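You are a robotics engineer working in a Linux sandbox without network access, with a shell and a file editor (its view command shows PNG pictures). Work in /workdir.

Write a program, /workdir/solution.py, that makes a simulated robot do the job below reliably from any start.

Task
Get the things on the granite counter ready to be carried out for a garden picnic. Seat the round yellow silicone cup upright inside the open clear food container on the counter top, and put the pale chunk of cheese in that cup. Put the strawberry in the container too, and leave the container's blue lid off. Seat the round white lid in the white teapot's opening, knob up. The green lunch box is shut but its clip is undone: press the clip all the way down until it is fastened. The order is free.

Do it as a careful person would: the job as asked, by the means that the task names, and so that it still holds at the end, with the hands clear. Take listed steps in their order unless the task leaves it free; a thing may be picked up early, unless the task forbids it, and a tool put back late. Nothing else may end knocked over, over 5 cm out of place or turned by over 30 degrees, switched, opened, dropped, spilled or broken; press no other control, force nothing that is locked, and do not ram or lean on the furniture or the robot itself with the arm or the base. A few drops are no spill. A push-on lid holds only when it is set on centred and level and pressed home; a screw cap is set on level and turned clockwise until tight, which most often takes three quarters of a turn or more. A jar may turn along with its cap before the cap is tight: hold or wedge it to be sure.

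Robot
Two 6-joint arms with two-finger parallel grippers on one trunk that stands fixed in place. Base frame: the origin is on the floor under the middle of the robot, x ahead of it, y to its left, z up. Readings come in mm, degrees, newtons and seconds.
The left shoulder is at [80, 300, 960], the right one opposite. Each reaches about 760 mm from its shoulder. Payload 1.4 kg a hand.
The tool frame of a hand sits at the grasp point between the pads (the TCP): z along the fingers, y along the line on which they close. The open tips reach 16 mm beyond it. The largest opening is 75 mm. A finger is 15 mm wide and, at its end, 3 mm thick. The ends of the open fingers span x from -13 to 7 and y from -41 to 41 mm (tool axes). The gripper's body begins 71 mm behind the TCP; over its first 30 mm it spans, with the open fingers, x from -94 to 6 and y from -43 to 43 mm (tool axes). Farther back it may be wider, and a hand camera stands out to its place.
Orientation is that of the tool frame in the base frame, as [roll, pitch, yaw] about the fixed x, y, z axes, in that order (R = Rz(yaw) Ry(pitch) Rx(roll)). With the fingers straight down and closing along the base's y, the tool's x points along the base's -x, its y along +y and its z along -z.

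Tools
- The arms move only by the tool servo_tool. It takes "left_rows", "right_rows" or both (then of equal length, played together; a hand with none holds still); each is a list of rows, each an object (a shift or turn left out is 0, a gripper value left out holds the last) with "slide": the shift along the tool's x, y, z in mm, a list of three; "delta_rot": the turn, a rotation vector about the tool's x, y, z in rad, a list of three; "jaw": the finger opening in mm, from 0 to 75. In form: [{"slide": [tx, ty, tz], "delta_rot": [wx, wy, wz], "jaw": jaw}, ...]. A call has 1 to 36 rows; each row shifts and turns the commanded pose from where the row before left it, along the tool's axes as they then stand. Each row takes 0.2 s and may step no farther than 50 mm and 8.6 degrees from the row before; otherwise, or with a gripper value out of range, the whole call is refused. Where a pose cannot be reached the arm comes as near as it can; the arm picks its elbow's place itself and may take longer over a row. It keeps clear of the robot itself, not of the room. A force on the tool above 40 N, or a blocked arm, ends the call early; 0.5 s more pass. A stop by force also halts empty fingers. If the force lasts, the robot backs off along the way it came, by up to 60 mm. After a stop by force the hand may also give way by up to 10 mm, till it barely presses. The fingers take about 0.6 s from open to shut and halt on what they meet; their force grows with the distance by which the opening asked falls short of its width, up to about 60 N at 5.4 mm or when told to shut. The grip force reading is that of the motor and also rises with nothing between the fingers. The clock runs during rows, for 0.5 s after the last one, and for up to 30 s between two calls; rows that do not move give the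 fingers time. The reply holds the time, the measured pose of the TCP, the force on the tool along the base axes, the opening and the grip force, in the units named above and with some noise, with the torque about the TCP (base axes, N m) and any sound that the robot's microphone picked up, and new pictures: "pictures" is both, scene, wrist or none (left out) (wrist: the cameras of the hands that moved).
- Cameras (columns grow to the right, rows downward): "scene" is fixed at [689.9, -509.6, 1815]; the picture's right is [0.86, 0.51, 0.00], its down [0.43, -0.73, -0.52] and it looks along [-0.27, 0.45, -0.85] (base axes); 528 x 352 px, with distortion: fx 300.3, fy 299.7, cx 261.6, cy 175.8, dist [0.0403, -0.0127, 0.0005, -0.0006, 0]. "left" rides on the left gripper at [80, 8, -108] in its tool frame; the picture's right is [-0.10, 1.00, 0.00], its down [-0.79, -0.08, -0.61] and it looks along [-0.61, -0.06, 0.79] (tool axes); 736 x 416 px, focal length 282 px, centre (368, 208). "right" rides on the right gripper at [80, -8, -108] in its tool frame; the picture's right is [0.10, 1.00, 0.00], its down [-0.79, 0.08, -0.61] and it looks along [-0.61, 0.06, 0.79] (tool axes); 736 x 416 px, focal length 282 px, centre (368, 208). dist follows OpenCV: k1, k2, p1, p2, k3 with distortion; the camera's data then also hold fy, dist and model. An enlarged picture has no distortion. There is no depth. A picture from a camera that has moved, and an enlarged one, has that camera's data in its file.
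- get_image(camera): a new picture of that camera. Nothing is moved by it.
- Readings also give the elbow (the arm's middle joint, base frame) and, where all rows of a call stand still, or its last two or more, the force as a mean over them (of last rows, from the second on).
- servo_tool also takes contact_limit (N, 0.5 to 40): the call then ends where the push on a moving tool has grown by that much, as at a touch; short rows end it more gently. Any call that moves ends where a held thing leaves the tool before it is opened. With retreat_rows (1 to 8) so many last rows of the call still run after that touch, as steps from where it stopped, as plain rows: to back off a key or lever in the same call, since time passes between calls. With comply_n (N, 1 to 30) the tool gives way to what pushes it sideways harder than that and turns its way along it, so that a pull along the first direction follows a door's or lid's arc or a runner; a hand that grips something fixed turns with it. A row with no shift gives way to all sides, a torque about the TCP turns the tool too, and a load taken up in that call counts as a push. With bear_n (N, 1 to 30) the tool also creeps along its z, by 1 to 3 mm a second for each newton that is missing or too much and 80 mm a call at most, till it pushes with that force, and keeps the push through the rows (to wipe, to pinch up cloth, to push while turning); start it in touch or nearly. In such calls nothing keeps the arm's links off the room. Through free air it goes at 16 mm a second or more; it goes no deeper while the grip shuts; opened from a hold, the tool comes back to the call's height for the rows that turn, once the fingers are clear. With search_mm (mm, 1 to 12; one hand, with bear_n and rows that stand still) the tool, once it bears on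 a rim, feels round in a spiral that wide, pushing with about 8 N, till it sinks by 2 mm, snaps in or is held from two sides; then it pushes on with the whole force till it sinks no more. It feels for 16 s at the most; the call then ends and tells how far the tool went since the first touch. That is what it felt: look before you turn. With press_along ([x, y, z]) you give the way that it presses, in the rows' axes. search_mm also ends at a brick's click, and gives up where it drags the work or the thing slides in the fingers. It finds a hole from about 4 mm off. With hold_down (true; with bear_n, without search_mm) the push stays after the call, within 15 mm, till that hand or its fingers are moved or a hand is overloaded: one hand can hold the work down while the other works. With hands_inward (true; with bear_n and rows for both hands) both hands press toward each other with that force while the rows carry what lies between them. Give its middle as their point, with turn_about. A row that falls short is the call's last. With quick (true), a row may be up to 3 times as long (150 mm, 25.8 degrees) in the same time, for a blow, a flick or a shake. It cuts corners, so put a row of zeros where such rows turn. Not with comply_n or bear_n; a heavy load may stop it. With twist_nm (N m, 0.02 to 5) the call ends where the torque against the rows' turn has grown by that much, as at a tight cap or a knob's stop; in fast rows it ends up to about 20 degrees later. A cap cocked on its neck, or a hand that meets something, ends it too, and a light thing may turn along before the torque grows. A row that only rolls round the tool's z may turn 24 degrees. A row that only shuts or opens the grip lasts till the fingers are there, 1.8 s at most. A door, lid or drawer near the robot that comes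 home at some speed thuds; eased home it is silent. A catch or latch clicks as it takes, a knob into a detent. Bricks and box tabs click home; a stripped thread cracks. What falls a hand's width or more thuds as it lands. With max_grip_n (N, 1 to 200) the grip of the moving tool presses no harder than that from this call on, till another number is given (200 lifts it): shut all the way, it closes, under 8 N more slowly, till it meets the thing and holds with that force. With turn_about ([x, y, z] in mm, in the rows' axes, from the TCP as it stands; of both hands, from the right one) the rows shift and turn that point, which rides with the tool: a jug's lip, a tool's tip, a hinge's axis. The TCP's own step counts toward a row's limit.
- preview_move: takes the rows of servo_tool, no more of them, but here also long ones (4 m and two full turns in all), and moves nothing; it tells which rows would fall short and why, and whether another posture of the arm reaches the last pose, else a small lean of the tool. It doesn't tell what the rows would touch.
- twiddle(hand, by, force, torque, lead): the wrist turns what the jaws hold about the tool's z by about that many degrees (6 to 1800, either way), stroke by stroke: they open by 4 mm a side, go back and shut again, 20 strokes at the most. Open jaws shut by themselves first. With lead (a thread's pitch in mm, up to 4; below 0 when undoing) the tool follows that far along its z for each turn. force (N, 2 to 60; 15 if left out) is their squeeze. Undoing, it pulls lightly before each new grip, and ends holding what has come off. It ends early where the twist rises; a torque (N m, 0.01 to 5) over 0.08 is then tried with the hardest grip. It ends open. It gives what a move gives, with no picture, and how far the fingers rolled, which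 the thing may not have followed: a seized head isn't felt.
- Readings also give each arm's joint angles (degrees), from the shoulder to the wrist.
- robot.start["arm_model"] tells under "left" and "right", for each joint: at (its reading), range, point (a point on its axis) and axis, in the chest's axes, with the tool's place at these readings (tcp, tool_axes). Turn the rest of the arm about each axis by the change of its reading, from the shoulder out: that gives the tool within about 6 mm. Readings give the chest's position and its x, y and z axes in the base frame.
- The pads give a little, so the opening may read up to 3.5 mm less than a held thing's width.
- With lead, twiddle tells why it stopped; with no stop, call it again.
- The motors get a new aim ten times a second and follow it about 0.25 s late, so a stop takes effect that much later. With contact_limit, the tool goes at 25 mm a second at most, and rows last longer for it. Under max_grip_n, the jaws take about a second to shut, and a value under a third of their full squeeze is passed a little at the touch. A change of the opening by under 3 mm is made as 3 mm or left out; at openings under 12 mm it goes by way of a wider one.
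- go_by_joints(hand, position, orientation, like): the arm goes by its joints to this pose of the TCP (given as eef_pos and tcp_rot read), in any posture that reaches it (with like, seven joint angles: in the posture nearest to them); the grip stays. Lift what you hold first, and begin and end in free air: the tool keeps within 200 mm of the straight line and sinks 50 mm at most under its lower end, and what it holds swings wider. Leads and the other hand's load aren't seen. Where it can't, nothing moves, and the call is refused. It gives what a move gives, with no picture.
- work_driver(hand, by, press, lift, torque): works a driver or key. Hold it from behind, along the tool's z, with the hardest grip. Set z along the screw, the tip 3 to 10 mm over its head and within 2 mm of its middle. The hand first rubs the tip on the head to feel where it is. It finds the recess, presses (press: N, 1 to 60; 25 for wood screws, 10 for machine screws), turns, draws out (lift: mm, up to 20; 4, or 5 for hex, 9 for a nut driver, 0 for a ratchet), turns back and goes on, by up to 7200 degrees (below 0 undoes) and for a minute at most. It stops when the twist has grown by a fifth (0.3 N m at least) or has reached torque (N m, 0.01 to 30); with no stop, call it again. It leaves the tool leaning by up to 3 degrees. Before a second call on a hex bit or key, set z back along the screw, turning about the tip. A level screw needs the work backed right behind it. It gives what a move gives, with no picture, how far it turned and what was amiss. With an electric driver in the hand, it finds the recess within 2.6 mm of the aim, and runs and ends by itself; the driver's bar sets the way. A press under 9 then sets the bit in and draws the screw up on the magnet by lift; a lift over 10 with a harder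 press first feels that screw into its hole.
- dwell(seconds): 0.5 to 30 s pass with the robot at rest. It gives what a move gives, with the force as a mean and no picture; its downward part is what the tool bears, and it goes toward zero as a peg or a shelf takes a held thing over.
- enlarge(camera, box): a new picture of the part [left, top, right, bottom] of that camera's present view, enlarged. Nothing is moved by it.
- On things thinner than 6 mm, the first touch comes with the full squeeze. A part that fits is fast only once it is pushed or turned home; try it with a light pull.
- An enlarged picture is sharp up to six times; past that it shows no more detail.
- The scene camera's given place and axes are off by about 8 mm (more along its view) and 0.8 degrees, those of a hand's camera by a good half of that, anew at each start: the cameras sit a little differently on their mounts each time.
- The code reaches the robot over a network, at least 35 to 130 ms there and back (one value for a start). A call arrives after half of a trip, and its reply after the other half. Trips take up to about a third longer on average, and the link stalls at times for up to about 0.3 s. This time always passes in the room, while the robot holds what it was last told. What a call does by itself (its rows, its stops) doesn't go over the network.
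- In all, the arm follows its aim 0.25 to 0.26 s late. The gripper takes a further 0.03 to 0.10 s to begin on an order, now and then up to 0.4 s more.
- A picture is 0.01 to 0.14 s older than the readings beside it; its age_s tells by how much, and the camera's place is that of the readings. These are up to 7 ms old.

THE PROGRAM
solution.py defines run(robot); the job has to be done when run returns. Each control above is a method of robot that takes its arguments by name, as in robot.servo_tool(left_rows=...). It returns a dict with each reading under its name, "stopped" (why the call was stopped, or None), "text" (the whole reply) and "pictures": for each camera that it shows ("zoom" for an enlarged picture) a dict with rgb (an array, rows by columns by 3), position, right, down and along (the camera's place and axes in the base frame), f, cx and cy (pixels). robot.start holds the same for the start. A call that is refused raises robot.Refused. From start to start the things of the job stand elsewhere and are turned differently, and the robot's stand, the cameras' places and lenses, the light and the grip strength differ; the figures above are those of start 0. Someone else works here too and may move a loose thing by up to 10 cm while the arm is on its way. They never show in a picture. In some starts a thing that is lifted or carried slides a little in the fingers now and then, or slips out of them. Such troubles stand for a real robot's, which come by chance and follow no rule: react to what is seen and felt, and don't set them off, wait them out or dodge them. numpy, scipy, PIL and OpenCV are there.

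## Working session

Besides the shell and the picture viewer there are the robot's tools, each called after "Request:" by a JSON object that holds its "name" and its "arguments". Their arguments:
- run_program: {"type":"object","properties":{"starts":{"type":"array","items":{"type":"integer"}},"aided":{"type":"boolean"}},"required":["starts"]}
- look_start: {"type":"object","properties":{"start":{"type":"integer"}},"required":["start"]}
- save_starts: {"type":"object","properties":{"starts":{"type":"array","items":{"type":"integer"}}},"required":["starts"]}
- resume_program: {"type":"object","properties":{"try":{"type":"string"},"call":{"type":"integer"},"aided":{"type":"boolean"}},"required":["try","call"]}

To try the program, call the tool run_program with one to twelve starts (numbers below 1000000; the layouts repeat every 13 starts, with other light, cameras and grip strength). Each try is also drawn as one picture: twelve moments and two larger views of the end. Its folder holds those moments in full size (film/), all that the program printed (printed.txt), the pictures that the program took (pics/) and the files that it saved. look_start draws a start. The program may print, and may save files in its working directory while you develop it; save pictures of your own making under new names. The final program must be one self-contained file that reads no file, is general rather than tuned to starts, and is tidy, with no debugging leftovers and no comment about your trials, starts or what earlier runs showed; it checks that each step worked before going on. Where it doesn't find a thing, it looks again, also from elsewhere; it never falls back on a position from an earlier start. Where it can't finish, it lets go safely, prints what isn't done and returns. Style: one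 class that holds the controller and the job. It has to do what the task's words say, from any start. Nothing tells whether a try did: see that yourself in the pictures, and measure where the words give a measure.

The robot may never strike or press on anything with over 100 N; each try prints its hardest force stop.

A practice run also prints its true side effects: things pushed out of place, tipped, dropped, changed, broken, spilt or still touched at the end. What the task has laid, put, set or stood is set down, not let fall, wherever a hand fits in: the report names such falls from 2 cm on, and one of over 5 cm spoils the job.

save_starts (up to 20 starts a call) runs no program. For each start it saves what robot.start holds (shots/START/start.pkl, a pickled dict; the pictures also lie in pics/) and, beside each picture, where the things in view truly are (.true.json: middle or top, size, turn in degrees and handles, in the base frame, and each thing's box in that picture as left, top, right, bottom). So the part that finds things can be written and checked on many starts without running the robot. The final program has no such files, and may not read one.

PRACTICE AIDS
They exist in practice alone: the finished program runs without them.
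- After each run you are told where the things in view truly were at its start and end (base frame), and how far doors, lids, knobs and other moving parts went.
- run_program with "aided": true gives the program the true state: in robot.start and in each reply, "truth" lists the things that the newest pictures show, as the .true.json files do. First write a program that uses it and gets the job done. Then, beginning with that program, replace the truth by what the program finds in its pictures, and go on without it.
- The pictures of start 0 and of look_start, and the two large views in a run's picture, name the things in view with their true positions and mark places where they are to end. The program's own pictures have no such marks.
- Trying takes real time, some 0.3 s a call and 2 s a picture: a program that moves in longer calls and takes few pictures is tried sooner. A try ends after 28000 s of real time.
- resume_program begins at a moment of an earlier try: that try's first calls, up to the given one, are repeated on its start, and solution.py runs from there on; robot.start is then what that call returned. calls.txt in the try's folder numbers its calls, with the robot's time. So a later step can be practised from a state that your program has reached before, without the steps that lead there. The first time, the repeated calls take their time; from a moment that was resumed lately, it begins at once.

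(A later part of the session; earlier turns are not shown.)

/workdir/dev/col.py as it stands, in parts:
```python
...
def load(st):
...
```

```bash
cd /workdir/dev; for f in mount.py ba0.py ba2.py col.py fit0.py tile.py; do echo "#### $f"; cat $f; done
```

```text
#### mount.py
from geo import *
from scipy import ndimage as ni, optimize as op
def finger_edges(gap):
    z=np.linspace(14,-45,30); x=np.linspace(-4,-40,20)
    outer=np.c_[6.3+0*z,gap/2+np.interp(-z,[-16,-8,0,10,20,30,40,46],[2.5,4,5.5,7.3,11.5,15.8,20.1,22.6]),z]
    inner=np.c_[x,gap/2-.7-x*.052,np.interp(-x,[4,10,20,30,40],[14.9,10.4,1.6,-10.9,-23])]
    tip=np.array([[6.5,gap/2+.8,16],[6.5,gap/2+1.2,16]])
    parts=[(outer,1),(tip,0)]+[(inner,-1)]*(gap>30)
    return [(c*[1,s,1],k*s) for s in(1,-1) for c,k in parts]
def samp(G,u): return ni.map_coordinates(G,[u[...,1],u[...,0]],order=1,mode='nearest')
def calibrate(h,replies):
    r=replies[0]; P=r['pictures'][h]; R=rpy(r[h+'_tcp_rot']); C0=rv(lg(R.T@np.array([P['right'],P['down'],P['along']]).T))
    t0=np.array([80,8*SIDE[h],-108.]); f=P['f']; c=np.array([P['cx'],P['cy']])-.5
    def proj(X,m):
        d=((X-t0)@C0-m[...,:3])@rv(m.reshape(-1,6)[0,3:]/100); return d[...,:2]/d[...,2:]*f+c
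    S=[]
    for r in replies:
        X=[];N=[]
        for e,k in finger_edges(r[h+'_finger_gap']):
            t=np.gradient(proj(e,np.zeros(6)),axis=0); n=np.c_[t[:,1],-t[:,0]]/np.linalg.norm(t,axis=1)[:,None]
            X.append(e); N.append(n*np.sign(n[:,:1])*k if k else n*0+[0,-1])
        S.append((np.vstack(X),np.vstack(N),cv2.GaussianBlur(np.sqrt(r['pictures'][h]['rgb'].max(2).astype(np.float32)),(0,0),.7)))
    g=np.arange(-12,12.1,.6); best=(-1e9,)
    for dz in np.arange(-24,25,1.5):
        M=np.zeros((len(g)**2,1,6)); M[:,0,0]=np.repeat(g,len(g)); M[:,0,1]=np.tile(g,len(g)); M[:,0,2]=dz; sc=0
        for X,N,G in S:
            u=proj(X[::2],M); sc=sc+np.clip(samp(G,u+2*N[::2])-samp(G,u-2*N[::2]),-1,2).mean(1)
        if sc.max()>best[0]: best=(sc.max(),M[sc.argmax(),0])
    m=best[1]
    for rad in(4,2,2):
        obs=[]
        for X,N,G in S:
            t=np.arange(-rad,rad+.01,.1); U=proj(X,m); u=U[:,None]+N[:,None]*t[:,None]
            e=samp(G**2,u+.7*N[:,None])-samp(G**2,u-.7*N[:,None]); i=e.argmax(1); ok=(e.max(1)>8)&(i>0)&(i<len(t)-1)
            obs.append((X[ok],(U+N*t[i][:,None])[ok],N[ok]))
        o=op.least_squares(lambda m:np.concatenate([((proj(X,m)-U)*N).sum(1) for X,U,N in obs]+[m[:3]/8,m[3:]/1.]),m,loss='soft_l1',f_scale=.4); m=o.x
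    return (t0+C0@m[:3],C0@rv(m[3:]/100)),m,np.median(np.abs(o.fun))
#### ba0.py
import pickle,sys,time
from geo import *
np.set_printoptions(suppress=True,precision=1,linewidth=170)
TOP=914.; RES=1.5; X0,Y0=300.,-650.; NX,NY=480,880
G2W=np.array([[RES,0,X0],[0,RES,Y0],[0,0,1]])
def homog(v,p=None,C=None):
    p=v['p'] if p is None else p; C=v['C'] if C is None else C
    return v['K']@C.T@np.array([[1,0,-p[0]],[0,1,-p[1]],[0,0,TOP-p[2]]])
def app(H,u):
    w=u@H[:,:2].T+H[:,2]; return w[:,:2]/w[:,2:]
def handmask(v):
    m=np.full((416,736),255,np.uint8); g=v['gap']/2
    t,Cm=v['mount']
    def poly(X):
        d=(np.array(X)-t)@Cm; u=d[:,:2]/d[:,2:]*v['K'][0,0]+v['K'][:2,2]; cv2.fillConvexPoly(m,cv2.convexHull(u.astype(np.int32)),0)
    for s in(1,-1): poly([[7,s*(g-1),17],[7,s*(g+3),17],[-5,s*(g-1),16],[7,s*(g+24),-46],[7,s*(g+24),-62],[-40,s*(g+24),-62],[-70,s*g,-55],[-22,s*(g-1),2],[7,s*g,-62]])
    poly([[7,-50,-53],[7,50,-53],[-60,50,-110],[-60,-50,-110]])
    return cv2.erode(m,np.ones((7,7),np.uint8))
gx,gy=np.meshgrid(X0+RES*np.arange(NX),Y0+RES*np.arange(NY))
def ortho(v):
    H=homog(v)@G2W; fl=cv2.INTER_LINEAR|cv2.WARP_INVERSE_MAP
    g=cv2.warpPerspective(v['grey'],H,(NX,NY),flags=fl,borderMode=cv2.BORDER_REPLICATE)
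    ok=cv2.warpPerspective(v['free'],H,(NX,NY),flags=cv2.WARP_INVERSE_MAP)>0
    hz=v['p'][2]-TOP; dx,dy=gx-v['p'][0],gy-v['p'][1]
    z=dx*v['C'][0,2]+dy*v['C'][1,2]-hz*v['C'][2,2]; r=np.sqrt(dx*dx+dy*dy+hz*hz)
    gsd=z*r/hz/v['K'][0,0]; ok&=(z>20)&(gsd<5)
    g=cv2.GaussianBlur(g,(0,0),.7); g=g-cv2.GaussianBlur(g,(0,0),4)
    e=np.sqrt(cv2.GaussianBlur(g*g,(0,0),5)); v['o']=(g/(e+.02)*ok).astype(np.float32)
    v['w']=(ok/(1+gsd**2)).astype(np.float32)
def match(a,wa,b,wb,search,half=12,step=16,thr=.45):
    k=np.ones((2*half+1,)*2,np.uint8); q=np.minimum(cv2.erode(wa,k,borderValue=0),cv2.erode(wb,k,borderValue=0)); out=[]
    s=int(search/RES); b=np.pad(b,s)
    for j,i in np.argwhere(q[::step,::step]>0)*step:
        c=cv2.matchTemplate(b[j-half:j+half+2*s+1,i-half:i+half+2*s+1],a[j-half:j+half+1,i-half:i+half+1],cv2.TM_CCOEFF_NORMED)
        _,m,_,(x,y)=cv2.minMaxLoc(c)
        if m<thr or not(0<x<2*s and 0<y<2*s): continue
        cx,cy=2*m-c[y,x-1]-c[y,x+1],2*m-c[y-1,x]-c[y+1,x]
        if min(cx,cy)<.04: continue
        out.append([i,j,i+x-s+(c[y,x+1]-c[y,x-1])/2/cx,j+y-s+(c[y+1,x]-c[y-1,x])/2/cy,m])
    o=np.array(out).reshape(-1,5); return app(G2W,o[:,:2]),app(G2W,o[:,2:4]),o[:,4]
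def mkview(r,h,mount):
    P=r['pictures'][h]; p,R=np.array(r[h+'_eef_pos']),rpy(r[h+'_tcp_rot'])
    v=dict(rgb=P['rgb'],grey=np.log(P['rgb'].astype(np.float32).mean(2)+10),K=np.array([[P['f'],0,P['cx']-.5],[0,P['f'],P['cy']-.5],[0,0,1]]),h=h,gap=r[h+'_finger_gap'],mount=mount,read=(p,R),q=ik(h,p,R)[0],truth=r.get('truth'))
    v['p'],v['C']=p+R@mount[0],R@mount[1]; v['free']=handmask(v); v['p0'],v['C0']=v['p'],v['C']; return v
def pairs(V,search,which=None):
    out=[]
    for i in range(len(V)):
        for j in range(i):
            if which is not None and which not in(i,j): continue
            A,B,s=match(V[i]['o'],V[i]['w'],V[j]['o'],V[j]['w'],search,step=16 if search<20 else 20,thr=.5)
            if len(A)<8: continue
            H,inl=cv2.findHomography(A,B,cv2.RANSAC,2.5,maxIters=5000)
            if H is None or inl.sum()<10: continue
            inl=inl[:,0]>0; out.append((i,j,app(homog(V[i]),A[inl]),app(homog(V[j]),B[inl])))
    return out
def bundle(V,E,sp=8.,sr=3.):
    n=len(V)
    for it in range(6):
        Hs=[[homog(v)]+[homog(v,v['p']+e[:3],rv(e[3:]/100)@v['C']) for e in np.eye(6)*.01] for v in V]
        A=np.zeros((6*n,6*n)); b=np.zeros(6*n); rs=[]
        for i,j,u,w in E:
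            def res(Hi,Hj):
                g=(app(np.linalg.inv(Hi),u)+app(np.linalg.inv(Hj),w))/2
                return np.hstack([app(Hj@np.linalg.inv(Hi),u)-w,app(Hi@np.linalg.inv(Hj),w)-u])
            r=res(Hs[i][0],Hs[j][0]); J=np.array([res(H,Hs[j][0])-r for H in Hs[i][1:]]+[res(Hs[i][0],H)-r for H in Hs[j][1:]])/.01
            e=np.linalg.norm(r,axis=1); rs.append(e); wt=1/np.sqrt(1+(e/(1 if it>2 else 5))**2)[:,None]/1.5
            J=(J*wt).reshape(12,-1); ix=np.r_[6*i:6*i+6,6*j:6*j+6]; A[np.ix_(ix,ix)]+=J@J.T; b[ix]-=J@(r*wt).ravel()
        for i,v in enumerate(V):
            w=np.r_[[1/sp**2]*3,[1/(np.radians(sr)*100)**2]*3]; r=np.r_[v['p']-v['p0'],100*lg(v['C']@v['C0'].T)]
            A[6*i:6*i+6,6*i:6*i+6]+=np.diag(w); b[6*i:6*i+6]-=w*r
        d=np.linalg.solve(A,b).reshape(n,6)
        for v,e in zip(V,d): v['p']=v['p']+e[:3]; v['C']=rv(e[3:]/100)@v['C']
    return np.median(np.concatenate(rs))
if __name__=='__main__':
  M=pickle.load(open('mounts.pkl','rb'))
  for st in map(int,sys.argv[1:]):
    log=pickle.load(open(f'../runs/005_start{st}/log.pkl','rb')); V=[]
    for h in BASE: V+=[mkview(r,h,M[st,h]) for r in log[1:] if h in r.get('pictures',{})][2:]
    t=time.time()
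    for v in V: ortho(v)
    for search in (60,30,8,4):
        E=pairs(V,search); m=bundle(V,E)
        print(search,len(E),sum(len(e[2]) for e in E),round(m,2),[int(sum(len(e[2]) for e in E if k in e[:2])) for k in range(len(V))],round(time.time()-t))
        for v in V: ortho(v)
    pickle.dump(V,open(f'ba{st}.pkl','wb'))
    W=np.array([v['w']**2 for v in V]); O=(np.array([v['o'] for v in V])*W).sum(0)/(W.sum(0)+1e-9)
    cv2.imwrite('t.png',np.clip(128+70*O.T[::-1,::-1],0,255).astype(np.uint8))
#### ba2.py
from ba0 import *
from mount import calibrate
import glob
for st in map(int,sys.argv[1:]):
    log=pickle.load(open(glob.glob(f'../runs/00[56]_start{st}/log.pkl')[0],'rb')); V=[]; t=time.time()
    for h in BASE:
        L=[r for r in log[1:] if h in r.get('pictures',{})]
        M,m,e=calibrate(h,L[:2]); print(st,h,m,round(e,2),end=' ')
        V+=[mkview(r,h,M) for r in L[1 if len(L)==6 else 2:]]
    for v in V: ortho(v)
    for search in (60,25,5):
        E=pairs(V,search); m=bundle(V,E)
        for v in V: ortho(v)
    print('|',round(m,2),min([int(sum(len(e[2]) for e in E if k in e[:2])) for k in range(len(V))]),round(time.time()-t))
    for v in V: v['o']=v['o'].astype(np.float16); v['w']=v['w'].astype(np.float16); del v['grey']
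    pickle.dump(V,open(f'ba{st}.pkl','wb'))
#### col.py
from ba0 import *
import json
STS=[0,1,2,3,4,5,6,7,8,9,10,11,12,13,16,25]
def truth(st): return {a['name']:a for a in json.load(open(f'../shots/{st%13}/pics/000_scene.true.json'))['things']}
def proj(v,X):
    d=(np.asarray(X,float)-v['p'])@v['C']; return d[...,:2]/d[...,2:]*v['K'][0,0]+v['K'][:2,2]
def load(st):
    V=pickle.load(open(f'ba{st}.pkl','rb'))
    for v in V: v['o']=v['o'].astype(np.float32); v['w']=v['w'].astype(np.float32)
    W=np.array([v['w']**2 for v in V]); O=(np.array([v['o'] for v in V])*W).sum(0)/(W.sum(0)+1e-9)
    for v in V:
        A,B,s=match(v['o'],v['w'],O.astype(np.float32),(W.sum(0)>0).astype(np.float32),3,thr=.8)
        B=B[(B[:,0]>truth(st)['dishwasher start button']['centre'][0] if 'dishwasher start button' in truth(st) else B[:,0]>380)]
        u=app(homog(v),B).round().astype(int); l=np.log(cv2.GaussianBlur(v['rgb'].astype(np.float32),(0,0),4)+8)
        v['wb']=np.median(l[u[:,1],u[:,0]],0); v['gu']=u
    return V
def feats(v,s=.8):
    l=np.log(cv2.GaussianBlur(v['rgb'].astype(np.float32),(0,0),s)+8)-v['wb']
    lum=l.mean(2); hp=lum-cv2.GaussianBlur(lum,(0,0),2.5)
    return np.dstack([lum,l[...,0]-l[...,1],l[...,1]-l[...,2],np.sqrt(cv2.GaussianBlur(hp*hp,(0,0),2.5))]).astype(np.float32)
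if __name__=='__main__':
    D={}; rng=np.random.default_rng(0); wb=[]
    for st in STS:
        V=load(st); T=truth(st)
        for v in V:
            F=feats(v); wb.append([v['wb'].mean(),v['wb'][0]-v['wb'][1],v['wb'][1]-v['wb'][2]])
            for n,dz,r in(('muffin cup',0,14),('parmesan chunk',0,5),('strawberry',-3,4),('teapot lid',-3,22),('teapot',0,35),('food container',0,22),('lunch box',25,40)):
                X=np.array(T[n]['centre'])+[0,0,dz]+rng.uniform(-1,1,(12,3))*[r,r,r/3]
                if ((X-v['p'])@v['C'][:,2]).min()<30: continue
                u=proj(v,X).round().astype(int); u=u[(u[:,0]>0)&(u[:,0]<736)&(u[:,1]>0)&(u[:,1]<416)]; u=u[v['free'][u[:,1],u[:,0]]>0]
                D.setdefault(n,[]).append(F[u[:,1],u[:,0]])
            u=v['gu'][rng.integers(0,len(v['gu']),40)]; D.setdefault('granite',[]).append(F[u[:,1],u[:,0]])
    np.set_printoptions(precision=2); print('wb',np.percentile(wb,[1,50,99],axis=0).T)
    im=np.full((700,1500,3),255,np.uint8)
    for n,c in(('granite',(120,120,120)),('muffin cup',(0,160,255)),('strawberry',(0,0,255)),('lunch box',(0,160,0)),('teapot',(255,0,255)),('teapot lid',(255,0,0)),('food container',(200,200,0)),('parmesan chunk',(0,0,0))):
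        d=np.vstack(D[n]); print(n,*np.percentile(d,[10,50,90],axis=0).T)
        for f in d[rng.permutation(len(d))[:3000 if n=='granite' else 900]]:
            cv2.circle(im,(int(250+500*f[1]),int(480-500*f[2])),1,c,-1); cv2.circle(im,(int(800+4000*f[3]),int(300-400*f[0])),1,c,-1)
    cv2.line(im,(250,0),(250,700),(0,0,0)); cv2.line(im,(0,480),(700,480),(0,0,0))
    cv2.imwrite('t.png',im)
#### fit0.py
from col import *
from scipy import optimize as op
def rings(prof,n=48):
    a=np.arange(n)*2*np.pi/n
    return np.vstack([np.c_[r*np.cos(a),r*np.sin(a),z+0*a] for r,z in prof])
def slab(levels,n=7):
    a=np.linspace(0,np.pi/2,n)
    return np.vstack([np.c_[sx*(l/2-r+r*np.cos(a)),sy*(w/2-r+r*np.sin(a)),z+0*a] for l,w,r,z in levels for sx in(1,-1) for sy in(1,-1)])
def cues(v):
    c=cv2.GaussianBlur(v['rgb'].astype(np.float32),(0,0),.7)+8
    l=np.log(c)-v['wb']; a,b=l[...,0]-l[...,1],l[...,1]-l[...,2]; n=(c/np.exp(v['wb'])).astype(np.float32)
    yel=b-1.15*a
    col=((np.abs(yel)>.13)|(a+b<-.45)).astype(np.uint8)
    v['cue']=dict(cool=(-(a+b)/.15).astype(np.float32),cheese=(yel/.2).astype(np.float32),cup=(n[...,1]+n[...,0]-2*n[...,2])/.9,berry=(n[...,0]-n[...,1])/.6,box=(2.15*n[...,1]-n[...,2]-1.15*n[...,0])/.55,dark=(-l.mean(2)/.6).astype(np.float32))
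    v['plain']=v['free']&(255*(1-cv2.dilate(cv2.morphologyEx(col,cv2.MORPH_OPEN,np.ones((2,2),np.uint8)),np.ones((3,3),np.uint8))))
def samp(G,u): return cv2.remap(G,u[...,0].astype(np.float32),u[...,1].astype(np.float32),cv2.INTER_LINEAR)
def contour(v,X,sp=3):
    if ((X-v['p'])@v['C'][:,2]).min()<25: return None
    u=proj(v,X); i=cv2.convexHull(u.astype(np.float32),returnPoints=False)[:,0]; j=np.roll(i,-1)
    e=u[j]-u[i]; L=np.linalg.norm(e,axis=1)+1e-9; cum=np.r_[0,np.cumsum(L)]
    s=np.linspace(0,cum[-1],int(np.clip(cum[-1]/sp,16,120)),endpoint=False); k=np.searchsorted(cum,s,'right')-1; t=((s-cum[k])/L[k])[:,None]
    return i[k],j[k],t,np.c_[e[k,1],-e[k,0]]/L[k,None]
def edges(v,cue,U,N,rad):
    t=np.arange(-rad-2,rad+2.01,.5); u=U[:,None]+N[:,None]*t[:,None]
    g=samp(v['cue'][cue],u); ok=samp(v['plain' if cue=='cool' else 'free'],u)>250
    k=np.r_[.3,.6,1,.8,0,-.8,-1,-.6,-.3]/2.7
    W=np.lib.stride_tricks.sliding_window_view; e=(W(g,9,1)@k)*W(ok,9,1).all(2); t=t[4:-4]
    i=np.clip((e*(1-.3*(t/rad)**2)).argmax(1),1,len(t)-2); r=np.arange(len(U)); a,b,c=e[r,i-1],e[r,i],e[r,i+1]
    off=t[i]+.25*np.clip((c-a)/np.maximum(2*b-a-c,1e-6),-1,1)
    return off,b*(b>=np.maximum(a,c)),ok[:,len(ok[0])//2-4:len(ok[0])//2+5].all(1)
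def observe(V,X,cue,mm):
    O=[]
    for v in V:
        c=contour(v,X)
        if c is None: continue
        i,j,t,N=c; U=proj(v,X[i]*(1-t)+X[j]*t); z=(X.mean(0)-v['p'])@v['C'][:,2]
        off,e,ok=edges(v,cue,U,N,max(2,np.ceil(mm*v['K'][0,0]/z))); g=e>.2
        if g.sum()>3: O.append((v,i[g],j[g],t[g],N[g],(U+N*off[:,None])[g],np.minimum(e[g],.6)/.6))
    return O
def resid(O,X): return np.concatenate([((proj(v,X[i]*(1-t)+X[j]*t)-U)*N).sum(1)*w for v,i,j,t,N,U,w in O])
def place(X,x): return X@turn(2,x[2]).T+[x[0],x[1],TOP]
def fit(V,X,cue,x,mms=(12,6,3)):
    x=np.array(x,float)
    for mm in mms:
        O=observe(V,place(X,x),cue,mm)
        o=op.least_squares(lambda y:np.r_[resid(O,place(X,y)),(y-x)/30],x,loss='cauchy',f_scale=max(.7,mm/4)); x=o.x
    return x,np.median(np.abs(o.fun))
SH={'muffin cup':('cup',lambda s:rings([(s[0],0),(s[1],s[2])]),[24,34,31]),
 'teapot lid':('cool',lambda s:rings([(s[0],0),(s[1],s[2]),(s[1]-1,s[2]+2),(30,s[3]),(12,s[4])]),[36,43,11,19,24]),
 'parmesan chunk':('cheese',lambda s:slab([(s[0]-2,s[1]-2,1,0),(s[0],s[1],2,2),(s[0],s[1],2,s[2]-2),(s[0]-2,s[1]-2,1,s[2])],3),[38,32,26]),
 'strawberry':('berry',lambda s:rings([(s[0]*np.sin(a),s[1]-s[2]*np.cos(a)) for a in np.linspace(.2,2.94,10)],24),[14,14,14]),
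 'food container':('cool',lambda s:slab([(s[0],s[1],s[2],0),(s[3],s[4],s[5],s[6]),(s[3],s[4],s[5],s[7])]),[112,88,18,128,102,22,50,57]),
 'teapot':('cool',lambda s:rings(list(zip(s[:8],(0,10,25,40,55,70,85,100)))+[(s[8],s[9])]),[42,52,63,69,70,68,61,50,42,112]),
 'lunch box':('box',lambda s:slab([(s[0]-s[4],s[1]-s[4],s[2],0),(s[0],s[1],s[2],s[5]),(s[0],s[1],s[2],s[3]-s[6]),(s[0]-s[7],s[1]-s[7],s[2],s[3])]),[208,130,18,75,14,20,20,14])}
if __name__=='__main__':
    from scipy import optimize as op
    np.set_printoptions(precision=1)
    S={n:np.array(s[2],float) for n,s in SH.items()}; est={n:[] for n in SH}; off={n:[] for n in SH}; out={}
    for st in STS:
        V=load(st); T=truth(st)
        for v in V: cues(v)
        names=['muffin cup','teapot lid','parmesan chunk','strawberry']
        A=np.array([fit(V,SH[n][1](S[n]),SH[n][0],[*T[n]['centre'][:2],T[n]['yaw']],(25,12,6,3))[0][:2] for n in names])@[1,1j]; B=np.array([T[n]['centre'][:2] for n in names])@[1,1j]
        k=np.linalg.lstsq(np.c_[A-A.mean(),np.ones(4)],B-A.mean(),rcond=None)[0]
        print(st,'scale %.4f rot %.2f'%(abs(k[0]),np.degrees(np.angle(k[0]))),'shift',np.round(k[1],1),'res',np.abs(k[0]*(A-A.mean())+k[1]-(B-A.mean())))
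        for v in V:
            z=(v['p'][:2]@[1,1j]-A.mean())*k[0]+k[1]+A.mean(); v['p']=np.array([z.real,z.imag,TOP+(v['p'][2]-TOP)*abs(k[0])]); v['C']=turn(2,np.degrees(np.angle(k[0])))@v['C']
        out[st]=[dict(h=v['h'],q=v['q'],p=v['p'],C=v['C'],mount=v['mount'],read=v['read']) for v in V]
        for n,(cue,f,s0) in SH.items():
            x0=np.array([*T[n]['centre'][:2],T[n]['yaw']]); x,_=fit(V,f(S[n]),cue,x0); y=np.r_[x,S[n]]
            for mm in(6,3,3):
                O=observe(V,place(f(y[3:]),y[:3]),cue,mm)
                y=op.least_squares(lambda y:np.r_[resid(O,place(f(y[3:]),y[:3])),(y[3:]-S[n])/10,(y[:3]-x)/30],y,loss='cauchy',f_scale=.8).x
            est[n].append(y[3:]); d=y[:3]-x0; d[:2]=turn(2,-x0[2])[:2,:2]@d[:2]; off[n].append(d)
    for n in SH: print(n,np.median(est[n],0),'sd',np.std(est[n],0),'off',np.median(off[n],0),np.std(off[n],0))
    pickle.dump(out,open('truepose.pkl','wb'))
#### tile.py
import sys,cv2,numpy as np,os
def tile(files,out,cols=2,w=736):
    ims=[]
    for f in files:
        im=cv2.imread(f); im=cv2.resize(im,(w,int(w*416/736))) if abs(im.shape[1]/im.shape[0]-736/416)<0.05 else cv2.copyMakeBorder(x:=cv2.resize(im,(min(w,int(im.shape[1]*int(w*416/736)/im.shape[0])),int(w*416/736))),0,0,0,w-x.shape[1],0)
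        cv2.putText(im,os.path.basename(f)[:-4],(4,16),0,0.5,(0,0,255),2); ims.append(im)
    while len(ims)%cols: ims.append(np.zeros_like(ims[0]))
    cv2.imwrite(out,np.vstack([np.hstack(ims[i:i+cols]) for i in range(0,len(ims),cols)]))
if __name__=='__main__':
    tile(sys.argv[3:],'/workdir/dev/t.png',int(sys.argv[1]),int(sys.argv[2]))
```

View /workdir/start0/pics/000_scene.png

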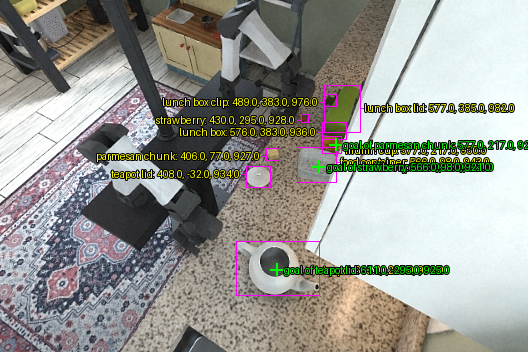

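```bash
cd /workdir; ls runs/006_start13/pics | head -40; python3 dev/tile.py 2 736 $(ls runs/006_start13/pics/*_left.png | sed -n '3,6p') $(ls runs/006_start13/pics/*_right.png | sed -n '4,7p'); cat shots/0/pics/000_scene.true.json | python3 -c "
import json,sys
d=json.load(sys.stdin)
for k,v in d.items():
    if k=='things':
        for a in v: print(a)
    else: print(k,v)"
```

```text
000_left.json
000_left.png
000_right.json
000_right.png
000_scene.json
000_scene.png
006_left.json
006_left.png
007_left.json
007_left.png
009_left.json
009_left.png
010_left.json
010_left.png
011_left.json
011_left.png
013_left.json
013_left.png
016_right.json
016_right.png
017_right.json
017_right.png
018_right.json
018_right.png
020_right.json
020_right.png
021_right.json
021_right.png
023_right.json
023_right.png
time_s 0.0
{'name': 'muffin cup', 'centre': [577.0, 217.0, 930.0], 'size': [68.0, 68.0, 31.0], 'yaw': -76.0, 'tilt': 0, 'foot_top_z': [914.0, 945.0], 'box': [322, 136, 341, 153]}
{'name': 'food container', 'centre': [566.0, 98.0, 943.0], 'size': [128.0, 102.0, 57.0], 'yaw': -165.0, 'tilt': 0, 'foot_top_z': [914.0, 971.0], 'box': [297, 147, 336, 182]}
{'name': 'parmesan chunk', 'centre': [406.0, 77.0, 927.0], 'size': [38.0, 32.0, 26.0], 'yaw': -130.0, 'tilt': 0, 'foot_top_z': [914.0, 940.0], 'box': [266, 148, 279, 160]}
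{'name': 'strawberry', 'centre': [430.0, 295.0, 928.0], 'size': [29.0, 29.0, 33.0], 'yaw': 155.0, 'tilt': 23, 'foot_top_z': [906.0, 951.0], 'box': [301, 114, 308, 122]}
{'name': 'teapot lid', 'centre': [408.0, -32.0, 934.0], 'size': [86.0, 86.0, 40.0], 'yaw': -101.0, 'tilt': 0, 'foot_top_z': [914.0, 954.0], 'handles': [[408.0, -32.0, 950.0]], 'box': [246, 166, 270, 187]}
{'name': 'teapot', 'centre': [615.0, -295.0, 973.0], 'size': [253.0, 140.0, 119.0], 'yaw': 179.0, 'tilt': 0, 'foot_top_z': [914.0, 1033.0], 'handles': [[494.0, -292.0, 982.0]], 'box': [236, 241, 319, 295]}
{'name': 'lunch box clip', 'centre': [489.0, 383.0, 976.0], 'handles': [[481.0, 383.0, 983.0]], 'moves': 'turns', 'axis': [0.0, 1.0, 0.0], 'pivot': [508.0, 383.0, 968.0], 'now': 90.0, 'shut_open': [0.0, 90.0], 'box': [324, 94, 336, 106]}
{'name': 'dishwasher start button', 'centre': [376.0, -325.0, 835.0], 'handles': [[373.0, -325.0, 835.0]], 'moves': 'slides', 'axis': [1.0, 0.0, 0.0], 'now': -0.0, 'shut_open': [0.0, 3.0]}
{'name': 'lunch box', 'centre': [576.0, 383.0, 936.0], 'size': [210.0, 145.0, 44.0], 'yaw': -90.0, 'tilt': 0, 'foot_top_z': [914.0, 958.0], 'box': [322, 122, 346, 139]}
{'name': 'lunch box lid', 'centre': [577.0, 385.0, 982.0], 'handles': [[503.0, 445.0, 966.0]], 'moves': 'turns', 'axis': [0.0, 1.0, 0.0], 'pivot': [651.0, 383.0, 958.0], 'now': -0.0, 'shut_open': [0.0, 105.0], 'box': [324, 85, 360, 132]}
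{'name': 'narrow cabinet drawer', 'centre': [581.0, 387.0, 775.0], 'handles': [[359.0, 387.0, 792.0]], 'moves': 'slides', 'axis': [-1.0, 0.0, 0.0], 'now': 0.0, 'shut_open': [0.0, 400.0]}
{'name': 'dishwasher door', 'centre': [405.0, -122.0, 489.0], 'handles': [[327.0, -122.0, 786.0]], 'moves': 'turns', 'axis': [0.0, -1.0, 0.0], 'pivot': [415.0, -122.0, 135.0], 'now': 0.0, 'shut_open': [0.0, 88.0]}
```

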